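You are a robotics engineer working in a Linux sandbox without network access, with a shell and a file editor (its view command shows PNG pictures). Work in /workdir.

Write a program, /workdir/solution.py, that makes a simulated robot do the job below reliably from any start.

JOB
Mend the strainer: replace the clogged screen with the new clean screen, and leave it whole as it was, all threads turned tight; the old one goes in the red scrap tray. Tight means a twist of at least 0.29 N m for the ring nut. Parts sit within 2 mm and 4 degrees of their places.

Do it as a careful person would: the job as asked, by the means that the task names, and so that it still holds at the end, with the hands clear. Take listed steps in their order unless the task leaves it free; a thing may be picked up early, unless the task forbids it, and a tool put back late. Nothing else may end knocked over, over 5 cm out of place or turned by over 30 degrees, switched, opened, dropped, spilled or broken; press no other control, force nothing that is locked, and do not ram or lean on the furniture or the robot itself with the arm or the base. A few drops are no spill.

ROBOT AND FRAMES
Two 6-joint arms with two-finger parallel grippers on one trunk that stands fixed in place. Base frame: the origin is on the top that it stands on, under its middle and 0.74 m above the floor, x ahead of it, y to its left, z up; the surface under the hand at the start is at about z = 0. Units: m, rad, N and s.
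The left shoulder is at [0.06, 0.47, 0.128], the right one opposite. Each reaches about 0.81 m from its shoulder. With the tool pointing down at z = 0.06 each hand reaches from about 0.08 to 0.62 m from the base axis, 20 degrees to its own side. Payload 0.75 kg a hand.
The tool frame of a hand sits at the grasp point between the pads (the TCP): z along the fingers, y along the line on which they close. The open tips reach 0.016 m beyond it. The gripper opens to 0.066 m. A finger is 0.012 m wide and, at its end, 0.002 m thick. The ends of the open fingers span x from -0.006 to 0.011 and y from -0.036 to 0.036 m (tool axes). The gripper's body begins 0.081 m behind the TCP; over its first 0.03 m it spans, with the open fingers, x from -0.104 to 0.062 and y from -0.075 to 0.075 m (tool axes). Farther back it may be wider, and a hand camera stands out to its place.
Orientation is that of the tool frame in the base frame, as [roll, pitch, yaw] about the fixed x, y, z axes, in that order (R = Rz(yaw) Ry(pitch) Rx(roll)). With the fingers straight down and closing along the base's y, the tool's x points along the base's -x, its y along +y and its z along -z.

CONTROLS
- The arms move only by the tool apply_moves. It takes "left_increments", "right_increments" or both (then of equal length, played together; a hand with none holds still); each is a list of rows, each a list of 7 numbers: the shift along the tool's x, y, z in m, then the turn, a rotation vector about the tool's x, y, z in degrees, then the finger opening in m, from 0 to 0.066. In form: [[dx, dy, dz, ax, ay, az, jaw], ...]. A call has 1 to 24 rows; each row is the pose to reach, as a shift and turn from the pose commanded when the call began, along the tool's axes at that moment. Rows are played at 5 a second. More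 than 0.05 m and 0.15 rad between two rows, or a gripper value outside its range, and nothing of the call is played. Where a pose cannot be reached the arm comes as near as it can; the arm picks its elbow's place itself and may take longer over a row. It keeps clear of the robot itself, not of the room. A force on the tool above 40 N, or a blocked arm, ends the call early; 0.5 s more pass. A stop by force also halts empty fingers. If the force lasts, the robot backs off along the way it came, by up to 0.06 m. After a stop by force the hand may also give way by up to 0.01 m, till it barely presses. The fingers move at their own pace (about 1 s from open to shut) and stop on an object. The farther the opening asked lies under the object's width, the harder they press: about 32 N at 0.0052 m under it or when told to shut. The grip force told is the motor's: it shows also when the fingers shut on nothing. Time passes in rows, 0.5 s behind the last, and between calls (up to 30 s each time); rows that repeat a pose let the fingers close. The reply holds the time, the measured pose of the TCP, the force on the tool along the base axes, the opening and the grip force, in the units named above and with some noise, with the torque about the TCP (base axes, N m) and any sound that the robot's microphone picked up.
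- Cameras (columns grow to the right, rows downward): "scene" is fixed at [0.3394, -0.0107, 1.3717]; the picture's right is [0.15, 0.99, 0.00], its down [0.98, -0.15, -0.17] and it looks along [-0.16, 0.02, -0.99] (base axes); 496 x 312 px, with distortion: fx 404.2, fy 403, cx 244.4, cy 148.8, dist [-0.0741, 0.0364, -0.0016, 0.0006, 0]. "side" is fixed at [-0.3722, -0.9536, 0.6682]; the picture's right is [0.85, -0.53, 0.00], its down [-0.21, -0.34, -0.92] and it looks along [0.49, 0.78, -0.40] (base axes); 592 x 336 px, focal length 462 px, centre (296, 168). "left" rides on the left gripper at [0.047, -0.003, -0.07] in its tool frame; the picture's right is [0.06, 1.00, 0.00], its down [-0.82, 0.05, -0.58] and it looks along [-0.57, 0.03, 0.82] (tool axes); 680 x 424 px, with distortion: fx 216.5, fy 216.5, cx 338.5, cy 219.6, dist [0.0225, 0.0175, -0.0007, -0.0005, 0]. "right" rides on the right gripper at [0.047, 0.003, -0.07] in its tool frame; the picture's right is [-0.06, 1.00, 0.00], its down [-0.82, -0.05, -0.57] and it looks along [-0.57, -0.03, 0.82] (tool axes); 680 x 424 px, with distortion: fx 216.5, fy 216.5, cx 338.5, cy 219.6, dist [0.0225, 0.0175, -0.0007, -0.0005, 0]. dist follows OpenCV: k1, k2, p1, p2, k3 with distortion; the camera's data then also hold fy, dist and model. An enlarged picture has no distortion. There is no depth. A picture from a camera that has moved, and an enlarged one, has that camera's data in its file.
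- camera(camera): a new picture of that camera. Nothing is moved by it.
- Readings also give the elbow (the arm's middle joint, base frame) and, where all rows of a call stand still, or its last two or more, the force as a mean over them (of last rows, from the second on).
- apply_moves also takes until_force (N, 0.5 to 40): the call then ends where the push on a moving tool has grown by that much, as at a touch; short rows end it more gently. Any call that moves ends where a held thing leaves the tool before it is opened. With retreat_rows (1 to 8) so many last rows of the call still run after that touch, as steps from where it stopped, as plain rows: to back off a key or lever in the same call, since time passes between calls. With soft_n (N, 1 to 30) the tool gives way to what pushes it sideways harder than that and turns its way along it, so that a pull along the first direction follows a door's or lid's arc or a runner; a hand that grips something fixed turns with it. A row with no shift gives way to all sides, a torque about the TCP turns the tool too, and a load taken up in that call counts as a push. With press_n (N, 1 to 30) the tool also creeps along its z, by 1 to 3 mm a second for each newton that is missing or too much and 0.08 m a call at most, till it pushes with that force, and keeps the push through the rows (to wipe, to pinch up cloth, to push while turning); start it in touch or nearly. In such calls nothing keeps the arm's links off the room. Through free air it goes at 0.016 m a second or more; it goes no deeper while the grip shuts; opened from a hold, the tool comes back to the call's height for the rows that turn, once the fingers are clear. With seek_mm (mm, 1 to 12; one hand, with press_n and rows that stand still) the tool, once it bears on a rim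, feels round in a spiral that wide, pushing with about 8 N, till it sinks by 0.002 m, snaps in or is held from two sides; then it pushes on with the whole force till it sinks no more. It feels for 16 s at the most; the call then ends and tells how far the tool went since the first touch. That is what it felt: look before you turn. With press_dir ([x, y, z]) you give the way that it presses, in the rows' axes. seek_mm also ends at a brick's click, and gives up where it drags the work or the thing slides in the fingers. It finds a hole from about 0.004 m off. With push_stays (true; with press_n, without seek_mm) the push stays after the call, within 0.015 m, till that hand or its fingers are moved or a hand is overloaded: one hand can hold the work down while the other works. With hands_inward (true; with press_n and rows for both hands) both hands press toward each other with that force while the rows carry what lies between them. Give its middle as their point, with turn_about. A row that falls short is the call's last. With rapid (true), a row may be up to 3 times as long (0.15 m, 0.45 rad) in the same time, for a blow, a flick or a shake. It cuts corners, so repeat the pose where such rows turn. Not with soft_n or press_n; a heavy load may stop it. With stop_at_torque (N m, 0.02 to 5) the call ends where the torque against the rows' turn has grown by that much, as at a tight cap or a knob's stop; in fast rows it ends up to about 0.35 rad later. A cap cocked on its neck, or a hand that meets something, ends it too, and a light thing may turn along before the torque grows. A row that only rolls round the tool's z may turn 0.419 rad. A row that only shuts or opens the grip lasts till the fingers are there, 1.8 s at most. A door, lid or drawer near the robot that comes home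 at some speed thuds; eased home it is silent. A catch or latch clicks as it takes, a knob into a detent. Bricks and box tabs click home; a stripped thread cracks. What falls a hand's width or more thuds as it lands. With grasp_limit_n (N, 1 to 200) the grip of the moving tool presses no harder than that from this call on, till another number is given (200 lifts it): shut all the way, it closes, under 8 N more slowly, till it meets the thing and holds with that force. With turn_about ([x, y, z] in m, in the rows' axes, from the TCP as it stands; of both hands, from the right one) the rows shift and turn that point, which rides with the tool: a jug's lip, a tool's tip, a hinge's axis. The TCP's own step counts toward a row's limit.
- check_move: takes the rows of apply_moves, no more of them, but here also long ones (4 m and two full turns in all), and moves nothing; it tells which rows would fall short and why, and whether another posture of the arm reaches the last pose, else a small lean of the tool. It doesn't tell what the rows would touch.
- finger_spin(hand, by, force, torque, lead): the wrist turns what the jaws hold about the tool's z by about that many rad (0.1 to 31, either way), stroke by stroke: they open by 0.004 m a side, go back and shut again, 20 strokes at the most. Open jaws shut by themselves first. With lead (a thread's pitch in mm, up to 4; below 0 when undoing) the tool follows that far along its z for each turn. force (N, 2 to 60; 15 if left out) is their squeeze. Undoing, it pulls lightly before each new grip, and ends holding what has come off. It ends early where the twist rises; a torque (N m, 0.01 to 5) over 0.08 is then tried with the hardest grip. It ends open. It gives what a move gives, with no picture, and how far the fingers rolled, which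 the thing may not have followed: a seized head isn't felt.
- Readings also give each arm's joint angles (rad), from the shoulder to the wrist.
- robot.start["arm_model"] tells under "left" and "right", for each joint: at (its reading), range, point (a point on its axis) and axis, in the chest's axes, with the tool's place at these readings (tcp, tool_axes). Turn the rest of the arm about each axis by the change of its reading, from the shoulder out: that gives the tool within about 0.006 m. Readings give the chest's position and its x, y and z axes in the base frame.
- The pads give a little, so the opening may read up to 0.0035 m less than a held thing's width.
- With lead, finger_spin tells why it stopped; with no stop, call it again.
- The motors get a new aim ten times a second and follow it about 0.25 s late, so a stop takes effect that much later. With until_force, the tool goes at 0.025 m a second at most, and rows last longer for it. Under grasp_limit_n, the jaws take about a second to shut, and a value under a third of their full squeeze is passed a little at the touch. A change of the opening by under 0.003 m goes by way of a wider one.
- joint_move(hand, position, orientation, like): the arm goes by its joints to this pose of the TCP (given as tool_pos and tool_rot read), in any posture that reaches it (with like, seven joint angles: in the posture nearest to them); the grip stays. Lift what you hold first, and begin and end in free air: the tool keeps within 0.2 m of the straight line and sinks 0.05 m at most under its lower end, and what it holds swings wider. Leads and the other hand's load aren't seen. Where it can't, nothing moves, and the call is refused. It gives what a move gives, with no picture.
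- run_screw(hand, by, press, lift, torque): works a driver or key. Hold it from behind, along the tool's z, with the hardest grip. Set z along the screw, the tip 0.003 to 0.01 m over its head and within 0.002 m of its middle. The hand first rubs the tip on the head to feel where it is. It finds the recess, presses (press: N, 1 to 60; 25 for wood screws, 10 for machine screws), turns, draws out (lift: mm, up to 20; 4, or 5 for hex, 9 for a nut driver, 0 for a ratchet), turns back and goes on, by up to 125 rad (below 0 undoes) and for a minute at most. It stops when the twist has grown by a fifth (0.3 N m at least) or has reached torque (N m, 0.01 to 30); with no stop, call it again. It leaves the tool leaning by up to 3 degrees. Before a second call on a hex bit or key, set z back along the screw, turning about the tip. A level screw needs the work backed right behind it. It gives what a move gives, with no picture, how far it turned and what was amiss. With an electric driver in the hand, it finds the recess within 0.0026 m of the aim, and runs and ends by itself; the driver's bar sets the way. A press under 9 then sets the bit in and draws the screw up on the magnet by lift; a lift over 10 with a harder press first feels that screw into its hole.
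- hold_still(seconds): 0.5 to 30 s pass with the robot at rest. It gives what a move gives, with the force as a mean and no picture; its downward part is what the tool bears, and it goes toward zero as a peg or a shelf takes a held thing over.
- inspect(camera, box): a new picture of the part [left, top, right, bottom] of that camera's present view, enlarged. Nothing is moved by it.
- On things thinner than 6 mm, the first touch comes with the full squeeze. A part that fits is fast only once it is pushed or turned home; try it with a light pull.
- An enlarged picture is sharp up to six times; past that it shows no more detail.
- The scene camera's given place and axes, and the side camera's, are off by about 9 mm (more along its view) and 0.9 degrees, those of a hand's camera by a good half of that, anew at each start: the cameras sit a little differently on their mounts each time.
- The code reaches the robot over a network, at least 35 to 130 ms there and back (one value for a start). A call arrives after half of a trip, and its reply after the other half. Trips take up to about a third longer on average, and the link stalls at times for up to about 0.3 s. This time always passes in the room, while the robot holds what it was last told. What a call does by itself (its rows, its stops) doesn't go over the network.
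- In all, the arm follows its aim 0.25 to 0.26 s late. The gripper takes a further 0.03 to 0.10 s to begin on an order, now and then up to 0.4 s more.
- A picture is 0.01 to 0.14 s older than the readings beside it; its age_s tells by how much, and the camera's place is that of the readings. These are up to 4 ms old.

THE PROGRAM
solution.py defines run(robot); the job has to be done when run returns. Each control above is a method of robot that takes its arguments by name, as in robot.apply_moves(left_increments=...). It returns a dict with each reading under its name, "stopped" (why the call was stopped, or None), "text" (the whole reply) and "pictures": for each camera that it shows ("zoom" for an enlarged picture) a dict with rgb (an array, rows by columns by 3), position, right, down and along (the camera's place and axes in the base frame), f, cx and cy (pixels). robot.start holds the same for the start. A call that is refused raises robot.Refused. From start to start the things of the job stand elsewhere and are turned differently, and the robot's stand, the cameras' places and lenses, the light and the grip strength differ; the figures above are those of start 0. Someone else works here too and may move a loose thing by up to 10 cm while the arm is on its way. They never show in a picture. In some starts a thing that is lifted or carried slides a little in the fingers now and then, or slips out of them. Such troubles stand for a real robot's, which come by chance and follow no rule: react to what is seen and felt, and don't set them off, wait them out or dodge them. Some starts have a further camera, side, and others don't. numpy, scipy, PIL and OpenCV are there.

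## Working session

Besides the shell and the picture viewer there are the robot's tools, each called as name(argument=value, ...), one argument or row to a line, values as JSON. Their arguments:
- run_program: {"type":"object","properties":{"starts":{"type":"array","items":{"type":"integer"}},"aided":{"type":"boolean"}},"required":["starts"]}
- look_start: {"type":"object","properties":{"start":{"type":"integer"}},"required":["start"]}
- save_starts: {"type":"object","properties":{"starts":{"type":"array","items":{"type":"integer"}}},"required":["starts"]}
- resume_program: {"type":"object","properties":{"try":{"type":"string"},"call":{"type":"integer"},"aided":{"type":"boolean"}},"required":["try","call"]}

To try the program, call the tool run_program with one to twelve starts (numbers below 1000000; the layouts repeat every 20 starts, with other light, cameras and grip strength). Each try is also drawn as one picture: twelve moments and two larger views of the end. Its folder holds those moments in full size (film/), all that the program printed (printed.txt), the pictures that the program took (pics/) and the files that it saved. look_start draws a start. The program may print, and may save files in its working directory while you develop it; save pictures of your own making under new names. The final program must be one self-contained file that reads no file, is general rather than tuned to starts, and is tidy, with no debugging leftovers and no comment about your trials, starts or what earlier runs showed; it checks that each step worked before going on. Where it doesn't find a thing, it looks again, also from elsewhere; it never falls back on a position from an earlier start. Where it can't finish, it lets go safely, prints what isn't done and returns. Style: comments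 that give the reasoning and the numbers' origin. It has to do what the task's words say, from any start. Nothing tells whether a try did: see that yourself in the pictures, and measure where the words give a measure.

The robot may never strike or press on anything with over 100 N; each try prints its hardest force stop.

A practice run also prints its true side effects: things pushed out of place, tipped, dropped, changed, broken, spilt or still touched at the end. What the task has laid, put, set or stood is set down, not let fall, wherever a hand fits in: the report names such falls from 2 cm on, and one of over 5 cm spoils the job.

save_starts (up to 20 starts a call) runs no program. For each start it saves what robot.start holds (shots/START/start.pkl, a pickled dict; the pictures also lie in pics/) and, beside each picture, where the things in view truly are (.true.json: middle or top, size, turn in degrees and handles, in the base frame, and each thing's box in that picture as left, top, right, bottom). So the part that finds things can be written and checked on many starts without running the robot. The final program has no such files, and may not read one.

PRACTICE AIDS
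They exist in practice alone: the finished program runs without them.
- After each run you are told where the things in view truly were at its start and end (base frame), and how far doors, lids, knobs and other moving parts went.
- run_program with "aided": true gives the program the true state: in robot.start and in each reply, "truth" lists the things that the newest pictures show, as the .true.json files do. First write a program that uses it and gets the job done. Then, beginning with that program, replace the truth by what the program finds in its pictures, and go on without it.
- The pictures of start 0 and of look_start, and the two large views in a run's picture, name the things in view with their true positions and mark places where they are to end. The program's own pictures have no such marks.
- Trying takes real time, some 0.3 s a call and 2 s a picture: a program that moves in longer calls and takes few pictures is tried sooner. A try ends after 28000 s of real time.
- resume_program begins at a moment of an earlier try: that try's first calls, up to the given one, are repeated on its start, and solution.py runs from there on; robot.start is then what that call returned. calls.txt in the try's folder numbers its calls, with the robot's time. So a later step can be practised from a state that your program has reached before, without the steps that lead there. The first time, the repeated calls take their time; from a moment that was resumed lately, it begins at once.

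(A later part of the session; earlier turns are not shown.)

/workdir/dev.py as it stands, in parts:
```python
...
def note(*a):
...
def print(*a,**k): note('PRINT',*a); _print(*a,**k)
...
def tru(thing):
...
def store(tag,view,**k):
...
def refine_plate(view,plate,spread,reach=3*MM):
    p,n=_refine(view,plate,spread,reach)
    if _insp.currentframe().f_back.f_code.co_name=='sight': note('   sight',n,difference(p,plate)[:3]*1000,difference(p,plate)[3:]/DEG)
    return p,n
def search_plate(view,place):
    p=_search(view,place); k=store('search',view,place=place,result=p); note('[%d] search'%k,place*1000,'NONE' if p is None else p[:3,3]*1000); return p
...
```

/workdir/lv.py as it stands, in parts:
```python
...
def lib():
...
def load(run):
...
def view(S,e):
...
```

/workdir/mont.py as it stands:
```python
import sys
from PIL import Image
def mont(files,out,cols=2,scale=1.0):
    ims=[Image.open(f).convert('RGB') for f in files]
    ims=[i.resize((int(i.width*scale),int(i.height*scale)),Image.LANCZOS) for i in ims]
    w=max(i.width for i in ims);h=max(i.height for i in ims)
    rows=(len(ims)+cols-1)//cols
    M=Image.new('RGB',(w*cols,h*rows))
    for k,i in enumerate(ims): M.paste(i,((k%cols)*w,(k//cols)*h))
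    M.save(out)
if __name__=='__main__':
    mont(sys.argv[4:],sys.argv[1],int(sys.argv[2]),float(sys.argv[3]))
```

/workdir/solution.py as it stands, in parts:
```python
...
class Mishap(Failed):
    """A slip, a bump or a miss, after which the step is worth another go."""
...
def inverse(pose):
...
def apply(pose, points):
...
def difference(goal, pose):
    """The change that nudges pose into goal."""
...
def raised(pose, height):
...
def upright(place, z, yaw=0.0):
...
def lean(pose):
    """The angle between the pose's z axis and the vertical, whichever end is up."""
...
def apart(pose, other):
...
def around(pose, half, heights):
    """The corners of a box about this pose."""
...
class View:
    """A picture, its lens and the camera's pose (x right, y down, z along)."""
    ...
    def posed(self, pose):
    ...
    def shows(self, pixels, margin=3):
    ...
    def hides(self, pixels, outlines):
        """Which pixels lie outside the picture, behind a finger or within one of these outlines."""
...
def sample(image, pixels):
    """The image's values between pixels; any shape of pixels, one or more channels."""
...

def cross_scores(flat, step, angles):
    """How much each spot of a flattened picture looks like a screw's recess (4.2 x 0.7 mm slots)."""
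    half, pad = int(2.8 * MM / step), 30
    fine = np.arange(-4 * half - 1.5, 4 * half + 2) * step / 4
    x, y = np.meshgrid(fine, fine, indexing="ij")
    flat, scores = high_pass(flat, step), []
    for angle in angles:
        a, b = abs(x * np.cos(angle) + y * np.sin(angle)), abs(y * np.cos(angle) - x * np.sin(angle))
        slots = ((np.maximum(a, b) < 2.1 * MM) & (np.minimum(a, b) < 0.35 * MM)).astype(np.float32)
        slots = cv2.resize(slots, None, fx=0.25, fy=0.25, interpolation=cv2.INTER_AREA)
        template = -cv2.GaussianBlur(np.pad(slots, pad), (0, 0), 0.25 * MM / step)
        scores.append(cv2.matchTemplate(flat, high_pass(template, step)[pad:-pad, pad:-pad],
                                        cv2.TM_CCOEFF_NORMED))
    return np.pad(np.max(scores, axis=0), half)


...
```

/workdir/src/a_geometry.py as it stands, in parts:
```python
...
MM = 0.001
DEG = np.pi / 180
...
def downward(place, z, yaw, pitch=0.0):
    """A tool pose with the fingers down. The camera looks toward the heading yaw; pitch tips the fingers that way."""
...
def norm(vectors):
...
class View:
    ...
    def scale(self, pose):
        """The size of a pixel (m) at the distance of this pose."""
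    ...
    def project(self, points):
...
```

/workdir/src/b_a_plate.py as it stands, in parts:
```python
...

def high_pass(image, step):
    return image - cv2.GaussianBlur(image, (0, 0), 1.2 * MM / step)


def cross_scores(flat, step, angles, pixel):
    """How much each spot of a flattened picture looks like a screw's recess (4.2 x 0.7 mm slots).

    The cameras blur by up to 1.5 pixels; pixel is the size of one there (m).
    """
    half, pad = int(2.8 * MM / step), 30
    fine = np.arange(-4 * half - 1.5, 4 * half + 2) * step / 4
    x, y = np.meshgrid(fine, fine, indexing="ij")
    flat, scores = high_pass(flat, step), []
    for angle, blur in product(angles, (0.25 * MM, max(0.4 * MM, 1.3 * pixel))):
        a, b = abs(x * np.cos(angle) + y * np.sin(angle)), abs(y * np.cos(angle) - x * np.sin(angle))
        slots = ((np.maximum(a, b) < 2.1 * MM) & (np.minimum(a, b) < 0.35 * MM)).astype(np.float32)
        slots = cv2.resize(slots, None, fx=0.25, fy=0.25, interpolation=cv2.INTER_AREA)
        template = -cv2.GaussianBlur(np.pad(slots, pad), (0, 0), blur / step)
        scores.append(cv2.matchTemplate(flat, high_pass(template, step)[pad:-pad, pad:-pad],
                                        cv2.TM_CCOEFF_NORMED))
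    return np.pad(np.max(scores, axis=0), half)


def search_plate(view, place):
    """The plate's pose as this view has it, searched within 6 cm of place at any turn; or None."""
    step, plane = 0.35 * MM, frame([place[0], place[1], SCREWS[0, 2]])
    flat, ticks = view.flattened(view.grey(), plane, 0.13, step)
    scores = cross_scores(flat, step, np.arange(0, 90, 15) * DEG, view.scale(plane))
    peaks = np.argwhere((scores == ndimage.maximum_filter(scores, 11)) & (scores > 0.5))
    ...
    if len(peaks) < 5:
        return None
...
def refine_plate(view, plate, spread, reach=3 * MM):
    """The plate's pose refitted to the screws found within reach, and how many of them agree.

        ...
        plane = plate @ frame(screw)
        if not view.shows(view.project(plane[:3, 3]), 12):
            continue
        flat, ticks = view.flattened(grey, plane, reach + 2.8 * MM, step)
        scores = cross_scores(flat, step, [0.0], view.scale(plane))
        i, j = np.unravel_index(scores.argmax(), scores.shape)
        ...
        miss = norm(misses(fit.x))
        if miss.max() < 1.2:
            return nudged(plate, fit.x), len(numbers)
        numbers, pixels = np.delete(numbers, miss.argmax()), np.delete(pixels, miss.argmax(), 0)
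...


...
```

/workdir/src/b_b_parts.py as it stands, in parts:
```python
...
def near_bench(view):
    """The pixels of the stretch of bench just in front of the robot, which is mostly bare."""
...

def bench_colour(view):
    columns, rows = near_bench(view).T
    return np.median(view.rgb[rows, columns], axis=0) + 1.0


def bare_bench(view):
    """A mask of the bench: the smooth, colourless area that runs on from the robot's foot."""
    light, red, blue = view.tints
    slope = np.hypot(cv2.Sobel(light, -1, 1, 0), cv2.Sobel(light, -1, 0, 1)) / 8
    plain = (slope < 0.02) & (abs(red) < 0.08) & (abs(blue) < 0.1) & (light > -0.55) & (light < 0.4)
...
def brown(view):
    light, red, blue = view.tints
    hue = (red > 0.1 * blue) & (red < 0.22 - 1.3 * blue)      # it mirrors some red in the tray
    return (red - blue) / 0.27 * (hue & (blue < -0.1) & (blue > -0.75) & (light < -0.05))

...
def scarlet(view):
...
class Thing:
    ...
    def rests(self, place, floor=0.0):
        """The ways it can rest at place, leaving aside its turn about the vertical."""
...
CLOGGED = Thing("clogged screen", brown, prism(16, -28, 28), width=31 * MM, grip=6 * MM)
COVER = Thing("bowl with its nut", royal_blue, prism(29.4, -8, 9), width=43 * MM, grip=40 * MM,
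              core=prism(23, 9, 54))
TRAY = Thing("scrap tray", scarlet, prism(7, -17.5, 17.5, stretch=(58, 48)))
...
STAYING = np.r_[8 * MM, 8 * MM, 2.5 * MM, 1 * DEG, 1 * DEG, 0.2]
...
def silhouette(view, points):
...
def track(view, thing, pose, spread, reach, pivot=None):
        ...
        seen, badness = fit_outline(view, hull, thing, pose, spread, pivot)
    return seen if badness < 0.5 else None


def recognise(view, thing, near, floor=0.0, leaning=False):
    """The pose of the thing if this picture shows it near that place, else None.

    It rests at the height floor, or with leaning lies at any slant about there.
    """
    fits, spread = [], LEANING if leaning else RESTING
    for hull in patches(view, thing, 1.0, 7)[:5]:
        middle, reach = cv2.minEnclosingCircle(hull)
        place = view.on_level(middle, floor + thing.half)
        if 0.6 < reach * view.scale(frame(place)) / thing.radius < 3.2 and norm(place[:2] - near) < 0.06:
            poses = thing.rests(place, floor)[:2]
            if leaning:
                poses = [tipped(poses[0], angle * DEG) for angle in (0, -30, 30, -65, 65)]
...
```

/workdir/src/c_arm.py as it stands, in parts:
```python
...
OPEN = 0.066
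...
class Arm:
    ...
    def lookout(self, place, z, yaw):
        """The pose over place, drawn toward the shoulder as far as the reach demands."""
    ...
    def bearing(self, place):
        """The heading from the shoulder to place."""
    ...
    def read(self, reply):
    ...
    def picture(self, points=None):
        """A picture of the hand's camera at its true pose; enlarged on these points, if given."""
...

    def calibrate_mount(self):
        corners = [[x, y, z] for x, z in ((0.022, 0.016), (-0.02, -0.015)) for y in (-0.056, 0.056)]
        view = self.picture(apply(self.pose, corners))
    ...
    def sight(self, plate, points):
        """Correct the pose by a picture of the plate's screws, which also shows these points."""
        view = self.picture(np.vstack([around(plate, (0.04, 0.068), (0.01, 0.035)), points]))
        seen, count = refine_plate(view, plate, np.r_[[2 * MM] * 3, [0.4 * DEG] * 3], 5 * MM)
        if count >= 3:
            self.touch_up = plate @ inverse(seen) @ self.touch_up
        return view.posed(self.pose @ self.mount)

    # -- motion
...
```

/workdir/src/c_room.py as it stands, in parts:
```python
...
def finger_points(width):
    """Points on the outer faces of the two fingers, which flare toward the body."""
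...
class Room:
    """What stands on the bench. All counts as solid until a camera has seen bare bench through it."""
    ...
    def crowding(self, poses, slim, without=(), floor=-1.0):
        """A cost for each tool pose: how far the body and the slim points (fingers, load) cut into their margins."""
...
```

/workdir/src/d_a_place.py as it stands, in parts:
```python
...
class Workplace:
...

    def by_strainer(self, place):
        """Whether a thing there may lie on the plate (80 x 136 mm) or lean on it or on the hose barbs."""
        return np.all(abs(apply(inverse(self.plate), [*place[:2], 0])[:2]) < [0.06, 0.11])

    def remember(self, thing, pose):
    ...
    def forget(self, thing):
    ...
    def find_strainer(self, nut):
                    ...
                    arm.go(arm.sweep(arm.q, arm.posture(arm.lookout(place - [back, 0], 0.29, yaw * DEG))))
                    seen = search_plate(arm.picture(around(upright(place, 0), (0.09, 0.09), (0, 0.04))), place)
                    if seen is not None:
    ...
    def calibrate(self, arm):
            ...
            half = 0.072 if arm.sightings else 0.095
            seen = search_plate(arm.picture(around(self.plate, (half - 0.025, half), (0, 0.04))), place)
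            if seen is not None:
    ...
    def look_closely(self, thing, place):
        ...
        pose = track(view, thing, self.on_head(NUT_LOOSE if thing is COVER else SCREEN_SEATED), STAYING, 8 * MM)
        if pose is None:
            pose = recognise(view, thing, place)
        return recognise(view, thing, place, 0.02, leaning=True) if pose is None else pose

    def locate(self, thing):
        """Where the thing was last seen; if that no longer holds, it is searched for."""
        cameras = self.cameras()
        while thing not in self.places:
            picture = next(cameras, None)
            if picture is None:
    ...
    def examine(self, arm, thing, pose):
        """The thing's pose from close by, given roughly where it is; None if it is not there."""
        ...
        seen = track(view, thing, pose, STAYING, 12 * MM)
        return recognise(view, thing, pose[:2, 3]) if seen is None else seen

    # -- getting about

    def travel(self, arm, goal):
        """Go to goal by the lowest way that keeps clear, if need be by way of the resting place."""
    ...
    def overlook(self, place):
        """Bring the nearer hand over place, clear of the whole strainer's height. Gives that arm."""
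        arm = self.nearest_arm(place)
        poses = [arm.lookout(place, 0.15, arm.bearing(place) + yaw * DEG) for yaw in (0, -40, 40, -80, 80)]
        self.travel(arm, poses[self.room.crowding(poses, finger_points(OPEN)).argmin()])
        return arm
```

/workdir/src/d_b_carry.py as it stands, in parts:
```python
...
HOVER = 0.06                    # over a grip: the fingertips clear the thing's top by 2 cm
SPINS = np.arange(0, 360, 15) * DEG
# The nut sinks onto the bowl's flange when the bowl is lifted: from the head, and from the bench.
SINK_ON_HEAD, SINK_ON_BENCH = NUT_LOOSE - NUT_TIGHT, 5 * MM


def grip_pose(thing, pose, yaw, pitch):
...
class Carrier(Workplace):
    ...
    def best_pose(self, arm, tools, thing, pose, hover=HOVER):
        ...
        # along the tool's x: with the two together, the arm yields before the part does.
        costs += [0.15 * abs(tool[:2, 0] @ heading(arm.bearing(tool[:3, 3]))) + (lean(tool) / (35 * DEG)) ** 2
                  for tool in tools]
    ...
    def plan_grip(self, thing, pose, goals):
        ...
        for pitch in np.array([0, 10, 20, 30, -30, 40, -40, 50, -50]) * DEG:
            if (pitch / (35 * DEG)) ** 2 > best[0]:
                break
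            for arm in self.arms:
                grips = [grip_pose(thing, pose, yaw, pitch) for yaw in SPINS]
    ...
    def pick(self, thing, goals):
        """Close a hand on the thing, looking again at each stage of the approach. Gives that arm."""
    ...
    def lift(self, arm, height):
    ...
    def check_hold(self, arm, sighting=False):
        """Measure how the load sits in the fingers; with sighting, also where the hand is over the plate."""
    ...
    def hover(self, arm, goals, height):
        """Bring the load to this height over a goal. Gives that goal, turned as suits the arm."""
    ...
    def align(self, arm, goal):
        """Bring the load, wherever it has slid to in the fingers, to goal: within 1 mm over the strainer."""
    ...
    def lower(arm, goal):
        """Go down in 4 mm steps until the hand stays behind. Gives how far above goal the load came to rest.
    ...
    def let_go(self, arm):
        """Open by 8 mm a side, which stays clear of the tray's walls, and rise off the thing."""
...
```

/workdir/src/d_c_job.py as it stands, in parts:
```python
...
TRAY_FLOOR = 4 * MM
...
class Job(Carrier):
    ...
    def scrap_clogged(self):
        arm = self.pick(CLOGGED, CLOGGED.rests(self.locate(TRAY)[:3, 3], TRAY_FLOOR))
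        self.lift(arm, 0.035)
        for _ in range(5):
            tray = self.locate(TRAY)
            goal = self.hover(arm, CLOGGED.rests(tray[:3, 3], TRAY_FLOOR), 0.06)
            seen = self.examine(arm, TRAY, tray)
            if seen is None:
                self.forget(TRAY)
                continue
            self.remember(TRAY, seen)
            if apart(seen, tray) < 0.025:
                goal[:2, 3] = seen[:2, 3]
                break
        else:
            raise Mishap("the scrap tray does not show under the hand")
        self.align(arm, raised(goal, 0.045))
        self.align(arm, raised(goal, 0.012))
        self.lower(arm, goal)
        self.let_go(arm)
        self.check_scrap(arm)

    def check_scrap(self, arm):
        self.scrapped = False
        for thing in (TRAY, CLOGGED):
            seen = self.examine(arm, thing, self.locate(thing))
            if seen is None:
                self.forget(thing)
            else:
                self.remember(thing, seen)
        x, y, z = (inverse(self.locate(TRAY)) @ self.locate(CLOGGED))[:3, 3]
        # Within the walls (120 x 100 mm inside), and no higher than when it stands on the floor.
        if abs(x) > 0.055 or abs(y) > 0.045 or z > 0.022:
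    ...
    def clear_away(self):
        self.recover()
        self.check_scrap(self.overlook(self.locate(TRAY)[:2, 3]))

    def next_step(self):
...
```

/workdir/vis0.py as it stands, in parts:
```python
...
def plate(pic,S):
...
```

View /workdir/v/m.png

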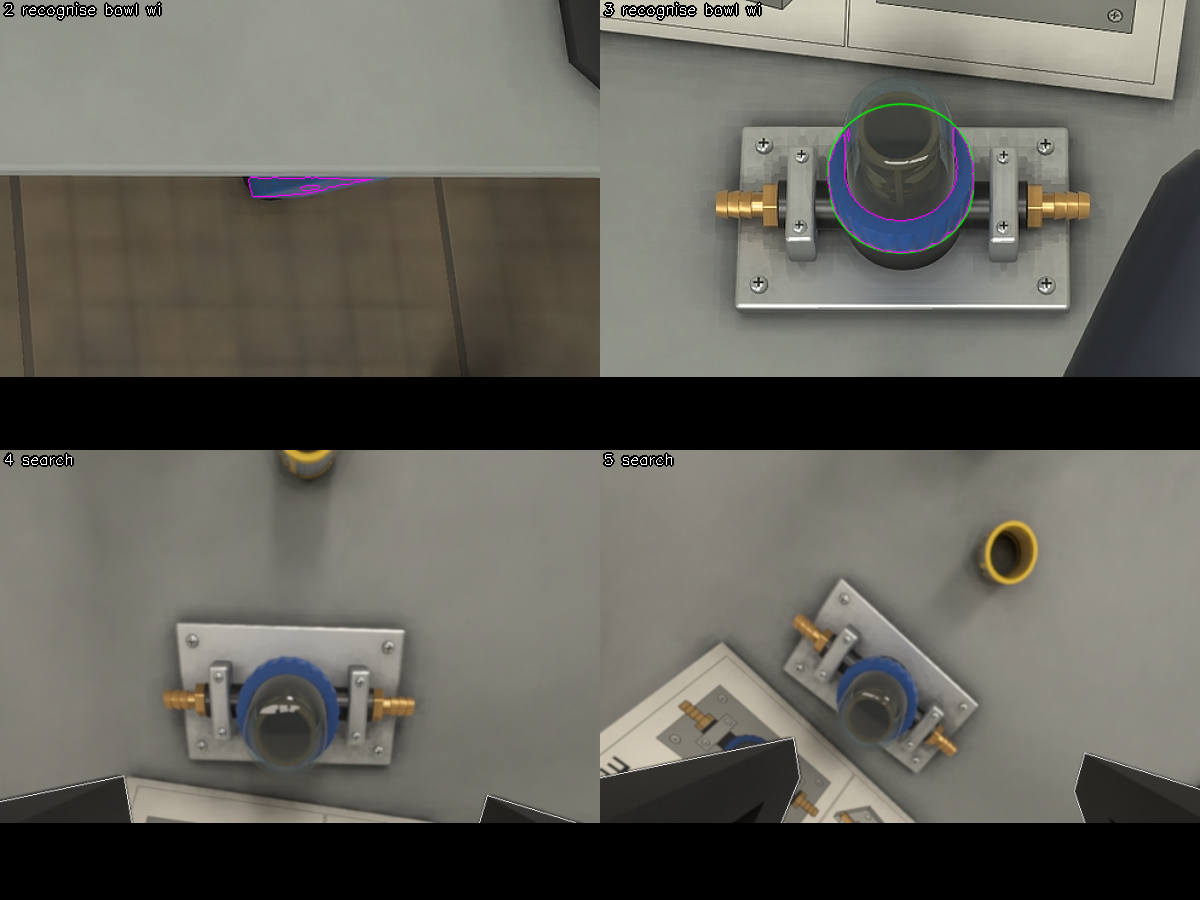

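```bash
cd /workdir && grep -n -A28 "== scrap_clogged" runs/016_start0/trace.txt | grep -v settle | cut -c1-170 | tail -22; cat > t6.py <<'EOF'
import lv,pickle,numpy as np,sys
S=lv.lib(); globals().update(S)
r=pickle.load(open('runs/016_start5/room.pkl','rb')); room=Room(); room.solid=np.unpackbits(r['solid'])[:room.solid.size].reshape(room.solid.shape).astype(bool)
p=r['posts']['strainer'][0][:2]; print(p)
j=int(round((p[1]+0.6)/.01)); i=int(round((p[0]+.2)/.01))
for z in range(27,-1,-3): print('%2d'%z,''.join('#' if s else '.' for s in room.solid[i-5:i+25,j,z]))
for pitch in (0,10,20,30,-30):
    print(pitch,room.crowding([downward(p,0.086,y*DEG,pitch*DEG) for y in range(0,360,30)],finger_points(OPEN)).round(1))
EOF
python t6.py
```

```text
100-305 #158 travel right [188.   72.3 132. ] yaw -0 pitch 20 miss [-0.8 -0.2  2.8]
101-305 #159    sight 6 [-2.2  3.7 -0.3] [ 0.5 -0.  -0. ]
102-305 #159 [35] track clogged d [ 0.7 -0.  -1.5] [-0.1 -0.3 -0.2] at [188.7  72.2  64.5] bad 0.20 true [200.  80.  66.] 0
104-309 #163    sight 8 [-0.2 -0.1 -0. ] [ 0. -0.  0.]
105-309 #163 [36] track clogged d [-0.  -0.1  0.4] [-0.2 -0.1 -0. ] at [188.7  72.1  64.9] bad 0.16 true [200.  80.  66.] 0
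107-315 #168    sight 7 [-0.1 -0.3  0. ] [-0. -0. -0.]
108-315 #168 [37] track clogged d [-0.  -0.1  0.7] [ 0.1 -0.  -0.9] at [188.6  72.   65.6] bad 0.41 true [200.  80.  66.] 0
110-323 #173 jaw right [188.3  72.2  70.1] yaw 0 pitch 20 w 30.9 32.0
111-325 #175 [38] hold clogged d [ 0.6  0.  -0.1] [-0.1  2.5  0. ] at [1.8 0.  4.2] bad 0.14 true [201.  78.  92.] 1
112-336 #177 travel right [ 342.  -217.    96.6] yaw 90 pitch 22 miss [ 3.1 -0.2 -4.9]
113-336 #178 [39] track scrap t NONE bad 1.00 true [ 350. -210.   18.] 0
114-336 #178 [40] recog scrap t NONE bad 0.58 true [ 350. -210.   18.] 0
115-336 #179 [41] cand scrap t [[343.0, -203.0], [433.0, 436.0]] true [ 350. -210.   18.] 0
116-336 #180 [42] recog scrap t [ 341.9 -218.5   17.4] 0 bad 0.46 true [ 350. -210.   18.] 0
117-340 #181 travel right [ 341.9 -218.4   96.6] yaw 90 pitch 22 miss [ 1.8 -2.3  0.8]
118-340 #182 [43] track scrap t NONE bad 1.00 true [ 350. -210.   18.] 0
119-340 #182 [44] recog scrap t [ 343.  -223.7   16.7] 0 bad 0.39 true [ 350. -210.   18.] 0
121-343 #184 [45] hold clogged d [ 0.3 -0.  -0.1] [-0.2  0.7  0. ] at [ 1.5 -0.   4.3] bad 0.01 true [ 355. -216.   77.] 3
123-346 #187 [46] hold clogged d [ 0.2 -0.  -0.1] [-0.1  0.1  0. ] at [ 1.4 -0.   4.3] bad 0.01 true [ 354. -218.   41.] 1
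124-354 #192 lower short 1.6 miss [-0.8 -1.4]
125-356 #193 jaw right [ 343.7 -223.3   38.1] yaw 90 pitch 20 w 46.8 0.0
126-361 #195 jaw right [ 343.1 -223.8   96.1] yaw 90 pitch 20 w 65.6 0.1
[0.20526474 0.02559956]
27 ...........###################
24 ...........###################
21 ...........###################
18 ...........###################
15 ...........###################
12 ...........###################
 9 ...........###################
 6 ...........###################
 3 ...........###################
 0 ...........###################
0 [24.5 21.3 13.9 13.1 11.2  7.5  5.5  7.5 10.8 12.9 12.6 19. ]
10 [13.2 11.   8.8 12.9 16.2 15.1 13.9 15.1 16.2 13.1  9.  10.8]
20 [ 5.   4.1  5.  12.1 21.5 24.2 25.8 25.1 22.4 13.3  5.2  4.2]
30 [ 0.9  1.   2.3 11.3 26.9 35.  38.9 37.2 29.2 13.5  2.4  1. ]
-30 [69.2 59.3 34.9 13.4  1.9  0.1  0.7  0.2  1.9 11.3 28.2 50.8]
```

```bash
cd /workdir && python - <<'EOF'
import re
def sub(f,a,b,n=1):
    s=open(f).read(); assert s.count(a)>=1,(f,a); open(f,'w').write(s.replace(a,b) if n==0 else s.replace(a,b,n))
p='src/b_a_plate.py'
sub(p,'''def cross_scores(flat, step, angles, pixel):
    """How much each spot of a flattened picture looks like a screw's recess (4.2 x 0.7 mm slots).

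    The cameras blur by up to 1.5 pixels; pixel is the size of one there (m).
    """''','''def cross_scores(flat, step, angles, blurs):
    """How much each spot of a flattened picture looks like a screw's recess (4.2 x 0.7 mm slots)."""''')
sub(p,"product(angles, (0.25 * MM, max(0.4 * MM, 1.3 * pixel)))","product(angles, blurs)")
sub(p,"np.arange(0, 90, 15) * DEG, view.scale(plane))","np.arange(0, 90, 15) * DEG, [0.25 * MM])")
sub(p,"[0.0], view.scale(plane))","[0.0], BLURS)")
sub(p,"def high_pass","BLURS=(0.25 * MM, 0.45 * MM)\ndef high_pass")
p='src/b_b_parts.py'
sub(p,'''    hue = (red > 0.1 * blue) & (red < 0.22 - 1.3 * blue)      # it mirrors some red in the tray
''','''    mirrored = 0.22 * ((scarlet(view) > 1).mean() > 0.1)     # in the tray it takes on some of its red
    hue = (red > 0.1 * blue) & (red < mirrored - 1.3 * blue)
''')
EOF
python rf.py 016_0 016_5 016_8 016_11 016_13 015
cat > t7.py <<'EOF'
import lv,numpy as np,sys
S=lv.lib(); MM=1e-3;DEG=np.pi/180
for r in sys.argv[1:]:
    res=[]
    for i,e in enumerate(lv.load(r)):
        if e['tag']=='track' and e['pivot'] is None and np.linalg.norm(e['start'][:2,3]-e['plate'][:2,3])<.02:
            v=lv.view(S,e); row=[]
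            for b in ((.25e-3,),(.25e-3,.45e-3),(.35e-3,)):
                S['BLURS']=b; p,n=S['refine_plate'](v,e['plate'],np.r_[[2*MM]*3,[.4*DEG]*3],5*MM); row+=[n,np.linalg.norm(S['difference'](p,e['plate'])[:2])*1000]
            res.append(row)
    res=np.array(res); print(r,len(res),res.mean(0).round(2),res[:,1::2].max(0).round(1),(res[:,::2]<3).sum(0))
EOF
python t7.py 016_0 016_5 016_8 016_11 016_13 015
```

```text
016_0 14:clean:0.0 b0.42 | 29:clean:0.0 b0.41 | 37:clogg:0.0 b0.40 | 42:scrap:0.0 b0.46 | 44:scrap:0.0 b0.39 | 47:scrap:0.0 b0.44 | 50:clean:0.0 b0.42
016_5 12:scrap:0.0 b0.37 | 27:scrap:0.0 b0.37 | 38:scrap:0.0 b0.36 | 46:scrap:0.0 b0.37 | 54:scrap:0.0 b0.37 | 64:scrap:0.0 b0.37 | 72:scrap:0.0 b0.37 | 76:bowl :0.0 b0.29 | 82:scrap:0.0 b0.37 | 86:bowl :0.0 b0.42 | 93:scrap:0.0 b0.38 | 101:scrap:0.0 b0.39 | 109:scrap:0.0 b0.38 | 117:scrap:0.0 b0.39 | 128:scrap:0.0 b0.38 | 136:scrap:0.0 b0.38 | 140:bowl :0.0 b0.37 | 147:scrap:0.0 b0.38 | 155:scrap:0.0 b0.38 | 163:scrap:0.0 b0.38
016_8 
016_11 50:clean:0.0 b0.38
016_13 36:clogg:0.0 b0.34 | 47:clogg:0.0 b0.43 | 48:clogg:0.0 b0.28 | 56:clogg:0.0 b0.28 | 58:clogg:0.0 b0.42 | 59:clogg:0.0 b0.30 | 63:clogg:0.0 b0.31 | 69:clogg:0.0 b0.37 | 74:clogg:0.0 b0.33 | 80:clogg:0.0 b0.34 | 81:clogg:0.0 b0.31 | 85:clogg:0.0 b0.34 | 91:clogg:0.0 b0.41 | 93:clogg:0.0 b0.49 | 94:clogg:0.0 b0.45 | 95:clogg:new b0.44 | 104:clogg:0.0 b0.37 | 105:clogg:0.0 b0.30 | 106:clogg:0.0 b0.44 | 107:clogg:0.0 b0.35 | 108:clogg:0.0 b0.38 | 112:clogg:0.0 b0.34
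015 14:scrap:new b0.36 | 31:scrap:new b0.38 | 82:clogg:2.0 b0.03
016_0 28 [4.61 0.13 4.61 0.12 4.14 0.13] [1.3 1.3 1.3] [3 3 7]
016_5 49 [5.59 0.01 5.49 0.01 4.61 0.03] [0.1 0.1 0.1] [0 0 1]
016_8 31 [4.45 0.76 4.45 0.76 3.81 0.38] [2.9 2.9 2.7] [11 11 11]
016_11 28 [4.64 0.1  4.64 0.1  4.25 0.06] [1.4 1.4 1.4] [2 2 4]
016_13 30 [4.73 0.01 4.77 0.01 4.2  0.02] [0.1 0.1 0.1] [0 0 0]
015 28 [5.11 0.   5.04 0.06 4.89 0.01] [0.  1.4 0. ] [0 0 1]
```

```bash
cd /workdir && python lv.py 016_13 3 420 35 36 47 58 016_0:37 016_0:14 016_0:42 016_5:12 016_11:50; python - <<'EOF'
import lv
S=lv.lib()
for r,ii in(('016_13',(35,36,47,58)),('016_0',(37,45,46,48))):
    L=lv.load(r)
    for i in ii: print(r,i,L[i].get('thing'),(S['scarlet'](lv.view(S,L[i]))>1).mean().round(3))
EOF
```

```text
016_13 35 clogged screen 0.0
016_13 36 clogged screen 0.0
016_13 47 clogged screen 0.0
016_13 58 clogged screen 0.0
016_0 37 clogged screen 0.007
016_0 45 clogged screen 0.235
016_0 46 clogged screen 0.395
016_0 48 clogged screen 0.39
```

View /workdir/v/m.png

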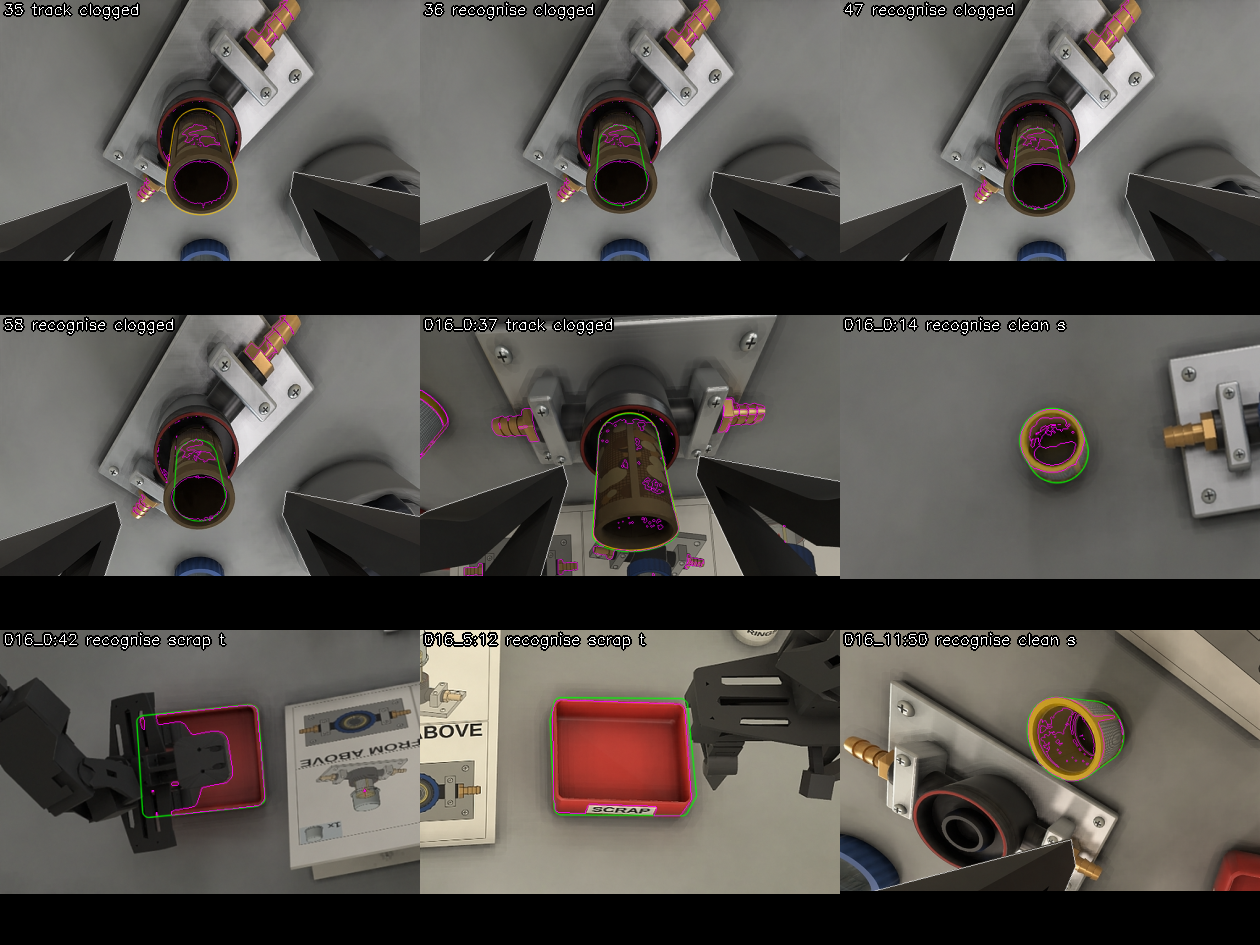

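```bash
cd /workdir && python - <<'EOF'
import lv,cv2,numpy as np
S=lv.lib(); ims=[]
for r,i in (('016_13',35),('016_0',37),('016_11',36)):
    e=lv.load(r)[i]; v=lv.view(S,e); print(r,e['thing'],v.bench_colour)
    px=v.project(S['apply'](e['start'],e['points'])); lo=np.maximum(px.min(0)-45,0).astype(int); hi=(px.max(0)+45).astype(int)
    c=lambda im:cv2.resize(im[lo[1]:hi[1],lo[0]:hi[0]],(300,360),interpolation=cv2.INTER_NEAREST)
    l,rd,b=v.tints
    g=lambda x:cv2.cvtColor(np.clip(x,0,255).astype(np.uint8),cv2.COLOR_GRAY2BGR)
    ims.append(np.hstack([c((255*(v.rgb[...,::-1]/255.)**0.5).astype(np.uint8)),c(g(S['brown'](v)*128)),c(g(128+rd*400)),c(g(-b*500))]))
cv2.imwrite('v/m.png',np.vstack(ims))
EOF
```

```text
016_13 clogged screen [126.5  93.   94. ]
016_0 clogged screen [106. 106. 100.]
016_11 clogged screen [129. 107.  93.]
```

View /workdir/v/m.png

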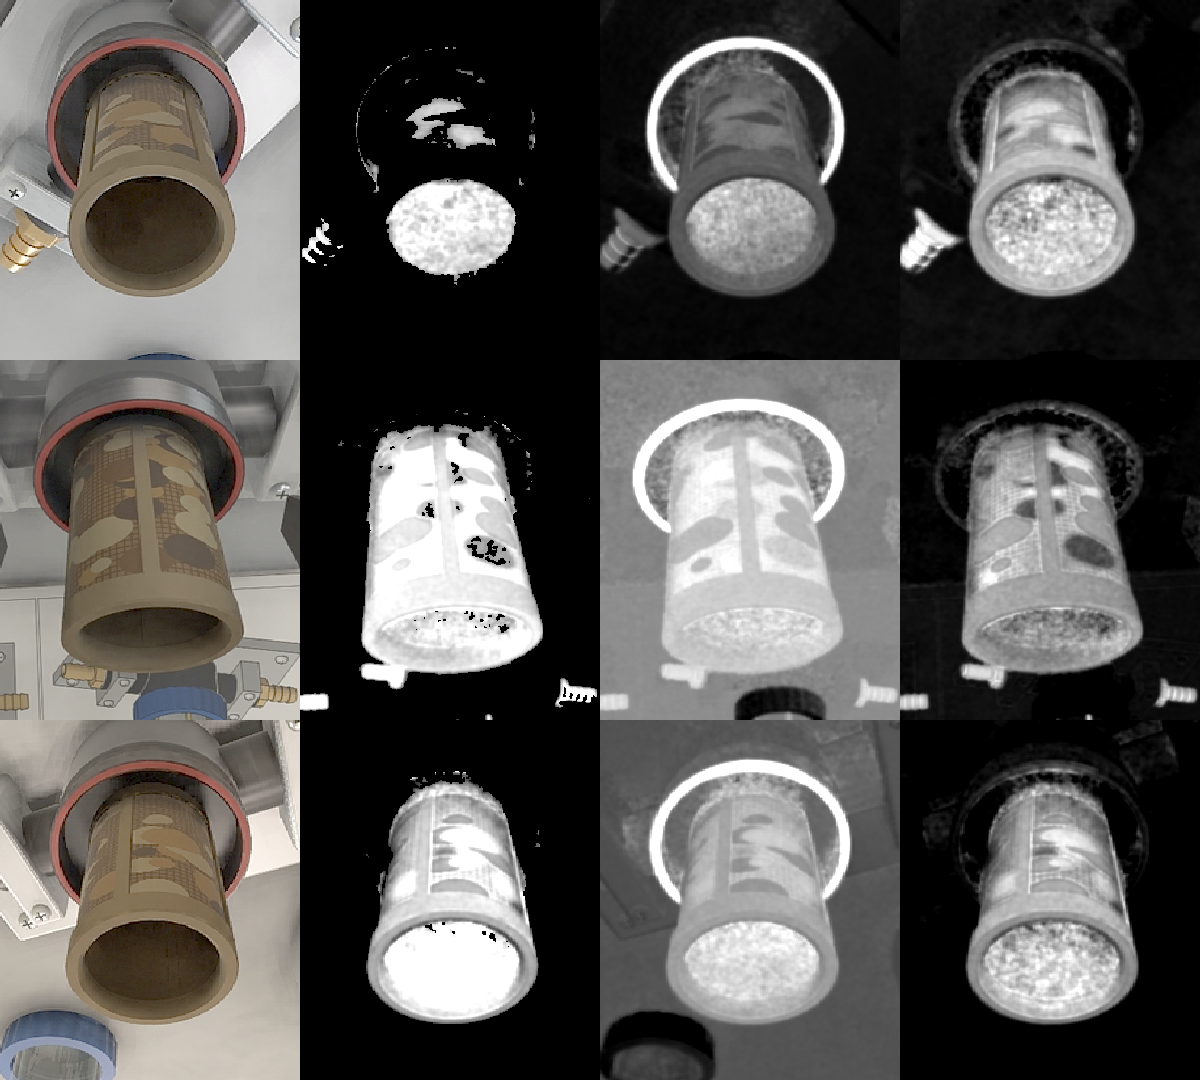

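```bash
cd /workdir && python - <<'EOF'
import lv,cv2,numpy as np,glob
S=lv.lib()
def mode(rgb):
    x=np.log(cv2.GaussianBlur(rgb,(0,0),2).reshape(-1,3)[::7]+1.); x=x[(x.mean(1)>4.2)&(x.max(1)<5.5)]; c=np.c_[x[:,0]-x[:,1],x[:,2]-x[:,1]]
    m=np.median(c,0)
    for r in(.1,.05,.03): m=c[np.linalg.norm(c-m,axis=1)<r].mean(0)
    return np.r_[m,np.median(x.mean(1))]
for r in('016_13','016_11','016_5'):
    G={}
    for e in lv.load(r):
        if e['white'] is None: continue
        G.setdefault(tuple(e['white']),[]).append(mode(lv.view(S,e).rgb))
    for w,m in G.items():
        m=np.array(m); print(r,np.array(w),np.log([w[0]/w[1],w[2]/w[1]]).round(2),len(m),'pics',np.nanpercentile(m,[5,50,95],axis=0).T.round(2).tolist())
EOF
ls runs/016_start13/pics | head -8; python mont.py v/m.png 2 0.8 $(ls runs/016_start13/pics/*right.png runs/016_start13/pics/*left.png | sort | head -4)
```

```text
016_13 [148. 143. 144.] [0.03 0.01] 30 pics [[0.03, 0.03, 0.04], [-0.0, 0.0, 0.01], [4.78, 4.89, 4.91]]
016_13 [144. 144. 140.] [ 0.   -0.03] 27 pics [[0.01, 0.01, 0.01], [-0.02, -0.02, -0.02], [4.72, 4.8, 4.84]]
016_13 [126.5  93.   94. ] [0.31 0.01] 58 pics [[-0.0, 0.0, 0.01], [-0.03, -0.03, -0.02], [4.63, 4.8, 4.9]]
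016_11 [145. 137. 124.] [ 0.06 -0.1 ] 13 pics [[0.06, 0.06, 0.07], [-0.11, -0.1, -0.1], [4.72, 4.87, 4.88]]
016_11 [141. 134. 118.] [ 0.05 -0.13] 58 pics [[0.04, 0.05, 0.07], [-0.12, -0.11, -0.11], [4.66, 4.75, 4.88]]
016_11 [129. 107.  93.] [ 0.19 -0.14] 15 pics [[0.07, 0.08, 0.09], [-0.14, -0.13, -0.12], [4.67, 4.75, 4.84]]
016_5 [167. 163. 148.] [ 0.02 -0.1 ] 85 pics [[0.03, 0.03, 0.04], [-0.12, -0.12, -0.1], [4.95, 4.99, 5.01]]
016_5 [171. 164. 143.] [ 0.04 -0.14] 81 pics [[0.04, 0.04, 0.05], [-0.15, -0.15, -0.15], [4.84, 4.91, 5.02]]
016_5 [169. 160. 140.] [ 0.05 -0.13] 4 pics [[0.06, 0.06, 0.06], [-0.15, -0.15, -0.14], [4.92, 4.96, 4.99]]
000_left.json
000_left.png
000_right.json
000_right.png
000_scene.json
000_scene.png
000_side.json
000_side.png
```

View /workdir/v/m.png

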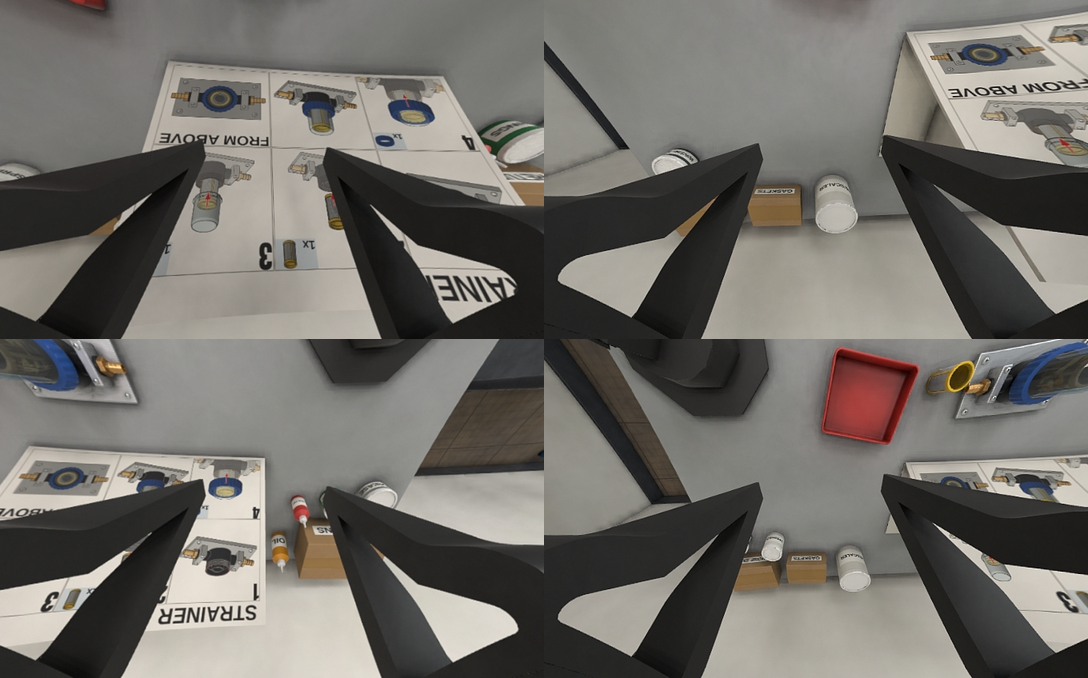

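```bash
cd /workdir && python - <<'EOF'
def sub(f,a,b):
    s=open(f).read(); assert s.count(a)==1,(f,a,s.count(a)); open(f,'w').write(s.replace(a,b))
p='src/b_a_plate.py'
sub(p,"BLURS=(0.25 * MM, 0.45 * MM)\n","")
sub(p,"def cross_scores(flat, step, angles, blurs):","def cross_scores(flat, step, angles):")
sub(p,"for angle, blur in product(angles, blurs):","for angle in angles:")
sub(p,"blur / step)","0.25 * MM / step)")
sub(p,", [0.25 * MM])",")")
sub(p,"[0.0], BLURS)","[0.0])")
sub(p,'''        if not view.shows(view.project(plane[:3, 3]), 12):
            continue
''','''        if not view.shows(view.project(plane[:3, 3]), 12) or view.hides(view.project([plane[:3, 3]]), ())[0]:
            continue
''')
sub(p,"        if miss.max() < 1.2:\n","        if miss.max() < 1.2 and abs(fit.x / spread).max() < 4:\n")
p='src/b_b_parts.py'
sub(p,'''def bench_colour(view):
    columns, rows = near_bench(view).T
    return np.median(view.rgb[rows, columns], axis=0) + 1.0
''','''def bench_colour(view):
    """The bench's colour to this camera. Most of a picture is grey or white, which tells the cast."""
    logs = np.log(cv2.GaussianBlur(view.rgb, (0, 0), 1) + 1.0)
    bright, hues = logs.mean(2) > np.log(60), logs - logs.mean(2, keepdims=True)
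    plain = bright & (norm(hues - np.median(hues[bright], axis=0)) < 0.07)
    columns, rows = near_bench(view).T
    samples = view.rgb[rows, columns][plain[rows, columns]]
    return np.median(samples if len(samples) > 30 else view.rgb[plain], axis=0) + 1.0
''')
sub(p,'''    return seen if badness < 0.5 else None

''','''    return seen if badness < 0.5 else None


def overlap(view, thing, pose, hidden):
    """How well the thing's colour fills its outline at pose (0 to 1), but for these hidden outlines."""
    def filled(outlines):
        mask = np.zeros(view.rgb.shape[:2], np.uint8)
        for outline in outlines:
            cv2.fillConvexPoly(mask, outline.astype(np.int32), 1)
        return mask > 0
    visible, coloured = ~filled([*view.fingers, *hidden]), thing.colour(view) > 1
    expected = filled([silhouette(view, apply(pose, thing.points))])
    return (visible & coloured & expected).sum() / max(1, (visible & (coloured | expected)).sum())

''')
p='src/c_arm.py'
sub(p,'''    def calibrate_mount(self):
''','''    def sharp_picture(self, points):
        """Like picture, in twice the detail: each quarter is enlarged by itself."""
        whole = self.picture(points)
        view = View(dict(rgb=cv2.resize(whole.rgb, None, fx=2, fy=2), f=2 * whole.focal[0],
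                         cx=2 * whole.centre[0] + 0.5, cy=2 * whole.centre[1] + 0.5), whole.pose,
                    whole.bench_colour, [2 * outline for outline in whole.fingers])
        width, height = whole.size
        for left, top in product((0, width), (0, height)):
            pixels = np.stack(np.meshgrid(left + np.arange(width), top + np.arange(height)), -1)
            rays = apply(view.pose, np.dstack([(pixels - view.centre) / view.focal, np.ones((height, width))]))
            part = self.picture(rays[::height - 1, ::width - 1].reshape(-1, 3))
            pixels = part.project(rays)
            np.copyto(view.rgb[top:top + height, left:left + width], sample(part.rgb, pixels),
                      where=part.shows(pixels, 0)[..., None])
        return view

    def find_plate(self, place, points):
        """The plate's pose near place, or None. A blurry camera shows the screws only when enlarged further."""
        seen = search_plate(self.picture(points), place)
        return search_plate(self.sharp_picture(points), place) if seen is None else seen

    def calibrate_mount(self):
''')
sub(p,'''        view = self.picture(np.vstack([around(plate, (0.04, 0.068), (0.01, 0.035)), points]))
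        seen, count = refine_plate(view, plate, np.r_[[2 * MM] * 3, [0.4 * DEG] * 3], 5 * MM)
        if count >= 3:
            self.touch_up = plate @ inverse(seen) @ self.touch_up
        return view.posed(self.pose @ self.mount)
''','''        screws, spread = around(plate, (0.04, 0.068), (0.01, 0.035)), np.r_[[2 * MM] * 3, [0.4 * DEG] * 3]
        view = self.picture(np.vstack([screws, points]))
        seen, count = refine_plate(view, plate, spread, 5 * MM)
        if not count:
            seen, count = refine_plate(self.sharp_picture(screws), plate, spread, 5 * MM)
        self.touch_up = plate @ inverse(seen) @ self.touch_up
        return view.posed(self.pose @ self.mount)
''')
p='src/d_a_place.py'
sub(p,"seen = search_plate(arm.picture(around(upright(place, 0), (0.09, 0.09), (0, 0.04))), place)","seen = arm.find_plate(place, around(upright(place, 0), (0.09, 0.09), (0, 0.04)))")
sub(p,"seen = search_plate(arm.picture(around(self.plate, (half - 0.025, half), (0, 0.04))), place)","seen = arm.find_plate(place, around(self.plate, (half - 0.025, half), (0, 0.04)))")
sub(p,'''        if pose is None:
            pose = recognise(view, thing, place)
        return recognise(view, thing, place, 0.02, leaning=True) if pose is None else pose
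''','''        if pose is None:
            pose = self.on_bench(view, thing, place)
        return recognise(view, thing, place, 0.02, leaning=True) if pose is None else pose

    def on_bench(self, view, thing, place):
        """The pose of the thing if it rests on the bench near place, which it cannot where the plate is."""
        pose = recognise(view, thing, place)
        return None if pose is None or self.by_strainer(pose[:3, 3], 0.008, 0.008) else pose
''')
sub(p,'''    def by_strainer(self, place):
        """Whether a thing there may lie on the plate (80 x 136 mm) or lean on it or on the hose barbs."""
        return np.all(abs(apply(inverse(self.plate), [*place[:2], 0])[:2]) < [0.06, 0.11])
''','''    def by_strainer(self, place, beside=0.02, beyond=0.042):
        """Whether place is this near the plate (80 x 136 mm); by default, so that a thing may lean on it or a barb."""
        return np.all(abs(apply(inverse(self.plate), [*place[:2], 0])[:2]) < [0.04 + beside, 0.068 + beyond])
''')
sub(p,"return recognise(view, thing, pose[:2, 3]) if seen is None else seen","return self.on_bench(view, thing, pose[:2, 3]) if seen is None else seen")
p='src/d_b_carry.py'
sub(p,"(lean(tool) / (35 * DEG)) ** 2","(lean(tool) / DEAR_PITCH) ** 2")
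sub(p,'''            if (pitch / (35 * DEG)) ** 2 > best[0]:
                break
''','''            if (pitch / DEAR_PITCH) ** 2 > best[0] or (pitch < 0 and thing is COVER and lean(pose) < 20 * DEG):
                continue        # tipped back, the camera would look down the bowl, which hides the nut
''')
sub(p,'''SPINS = np.arange(0, 360, 15) * DEG
''','''SPINS = np.arange(0, 360, 15) * DEG
# A hand tipped this far costs as much as one of its corners touching the map. The map errs on the
# safe side, as it takes the leaning leaflet for a wall, so tipping is mostly left to gain reach.
DEAR_PITCH = 12 * DEG
''')
p='src/d_c_job.py'
sub(p,'''        arm = self.pick(CLOGGED, CLOGGED.rests(self.locate(TRAY)[:3, 3], TRAY_FLOOR))
        self.lift(arm, 0.035)
        for _ in range(5):
            tray = self.locate(TRAY)
            goal = self.hover(arm, CLOGGED.rests(tray[:3, 3], TRAY_FLOOR), 0.06)
            seen = self.examine(arm, TRAY, tray)
            if seen is None:
                self.forget(TRAY)
                continue
            self.remember(TRAY, seen)
            if apart(seen, tray) < 0.025:
                goal[:2, 3] = seen[:2, 3]
                break
        else:
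            raise Mishap("the scrap tray does not show under the hand")
        self.align(arm, raised(goal, 0.045))
        self.align(arm, raised(goal, 0.012))
        self.lower(arm, goal)
        self.let_go(arm)
        self.check_scrap(arm)

    def check_scrap(self, arm):
        self.scrapped = False
        for thing in (TRAY, CLOGGED):
            seen = self.examine(arm, thing, self.locate(thing))
            if seen is None:
                self.forget(thing)
            else:
                self.remember(thing, seen)
        x, y, z = (inverse(self.locate(TRAY)) @ self.locate(CLOGGED))[:3, 3]
''','''        arm = self.pick(CLOGGED, CLOGGED.rests(self.measure(TRAY)[:3, 3], TRAY_FLOOR))
        self.lift(arm, 0.035)
        for _ in range(3):
            tray = self.locate(TRAY)
            goal = self.hover(arm, CLOGGED.rests(tray[:3, 3], TRAY_FLOOR), 0.06)
            self.check_hold(arm)
            view = arm.picture(around(tray, (0.1, 0.09), (0, 0.02)))
            # The hand hides too much of the tray to measure it anew, but a shift of 15 mm shows.
            if overlap(view, TRAY, tray, [silhouette(view, apply(arm.pose @ arm.held, CLOGGED.points))]) > 0.75:
                break
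            self.forget(TRAY)
        else:
            raise Mishap("the scrap tray does not show under the hand")
        self.align(arm, raised(goal, 0.045))
        self.align(arm, raised(goal, 0.012))
        self.lower(arm, goal)
        self.let_go(arm)
        self.check_scrap()

    def check_scrap(self):
        self.scrapped = False
        x, y, z = (inverse(self.measure(TRAY)) @ self.measure(CLOGGED))[:3, 3]
''')
sub(p,"        self.check_scrap(self.overlook(self.locate(TRAY)[:2, 3]))\n","        self.check_scrap()\n")
p='src/d_a_place.py'
sub(p,'''    # -- getting about
''','''    def measure(self, thing):
        """Go and examine the thing with a free hand; if it is not there, search for it."""
        for _ in range(2):
            pose = self.locate(thing)
            seen = self.examine(self.overlook(pose[:2, 3]), thing, pose)
            if seen is not None:
                self.remember(thing, seen)
                break
            self.forget(thing)
        return self.locate(thing)

    # -- getting about
''')
sub(p,'''        poses = [arm.lookout(place, 0.15, arm.bearing(place) + yaw * DEG) for yaw in (0, -40, 40, -80, 80)]
        self.travel(arm, poses[self.room.crowding(poses, finger_points(OPEN)).argmin()])
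''','''        poses = [arm.lookout(place, 0.15, arm.bearing(place) + yaw * DEG) for yaw in (0, -40, 40, -80, 80)]
        self.travel(arm, poses[self.room.crowding(poses, finger_points(OPEN)).argmin()])
''')
p='dev.py'
sub(p,"def search_plate(view,place):",'''_overlap=overlap
def overlap(view,thing,pose,hidden):
    r=_overlap(view,thing,pose,hidden); k=store('track',view,thing=thing.name,points=thing.points,pivot=None,start=pose,spread=STAYING,reach=.01,result=None); note('[%d] overlap %.2f'%(k,r),pose[:3,3]*1000,*tru(thing)); return r
def search_plate(view,place):''')
sub(p,"note('   sight',n,difference(p,plate)[:3]*1000,difference(p,plate)[3:]/DEG)","note('   sight',n,difference(p,plate)[:3]*1000,difference(p,plate)[3:]/DEG,'[%d]'%store('search',view,place=plate[:2,3],result=plate) if n<3 else '')")
EOF
./build.sh dev.py && python -c "import ast;ast.parse(open('solution.py').read())"; rm -f trace.txt
```

```text
(no output)
```

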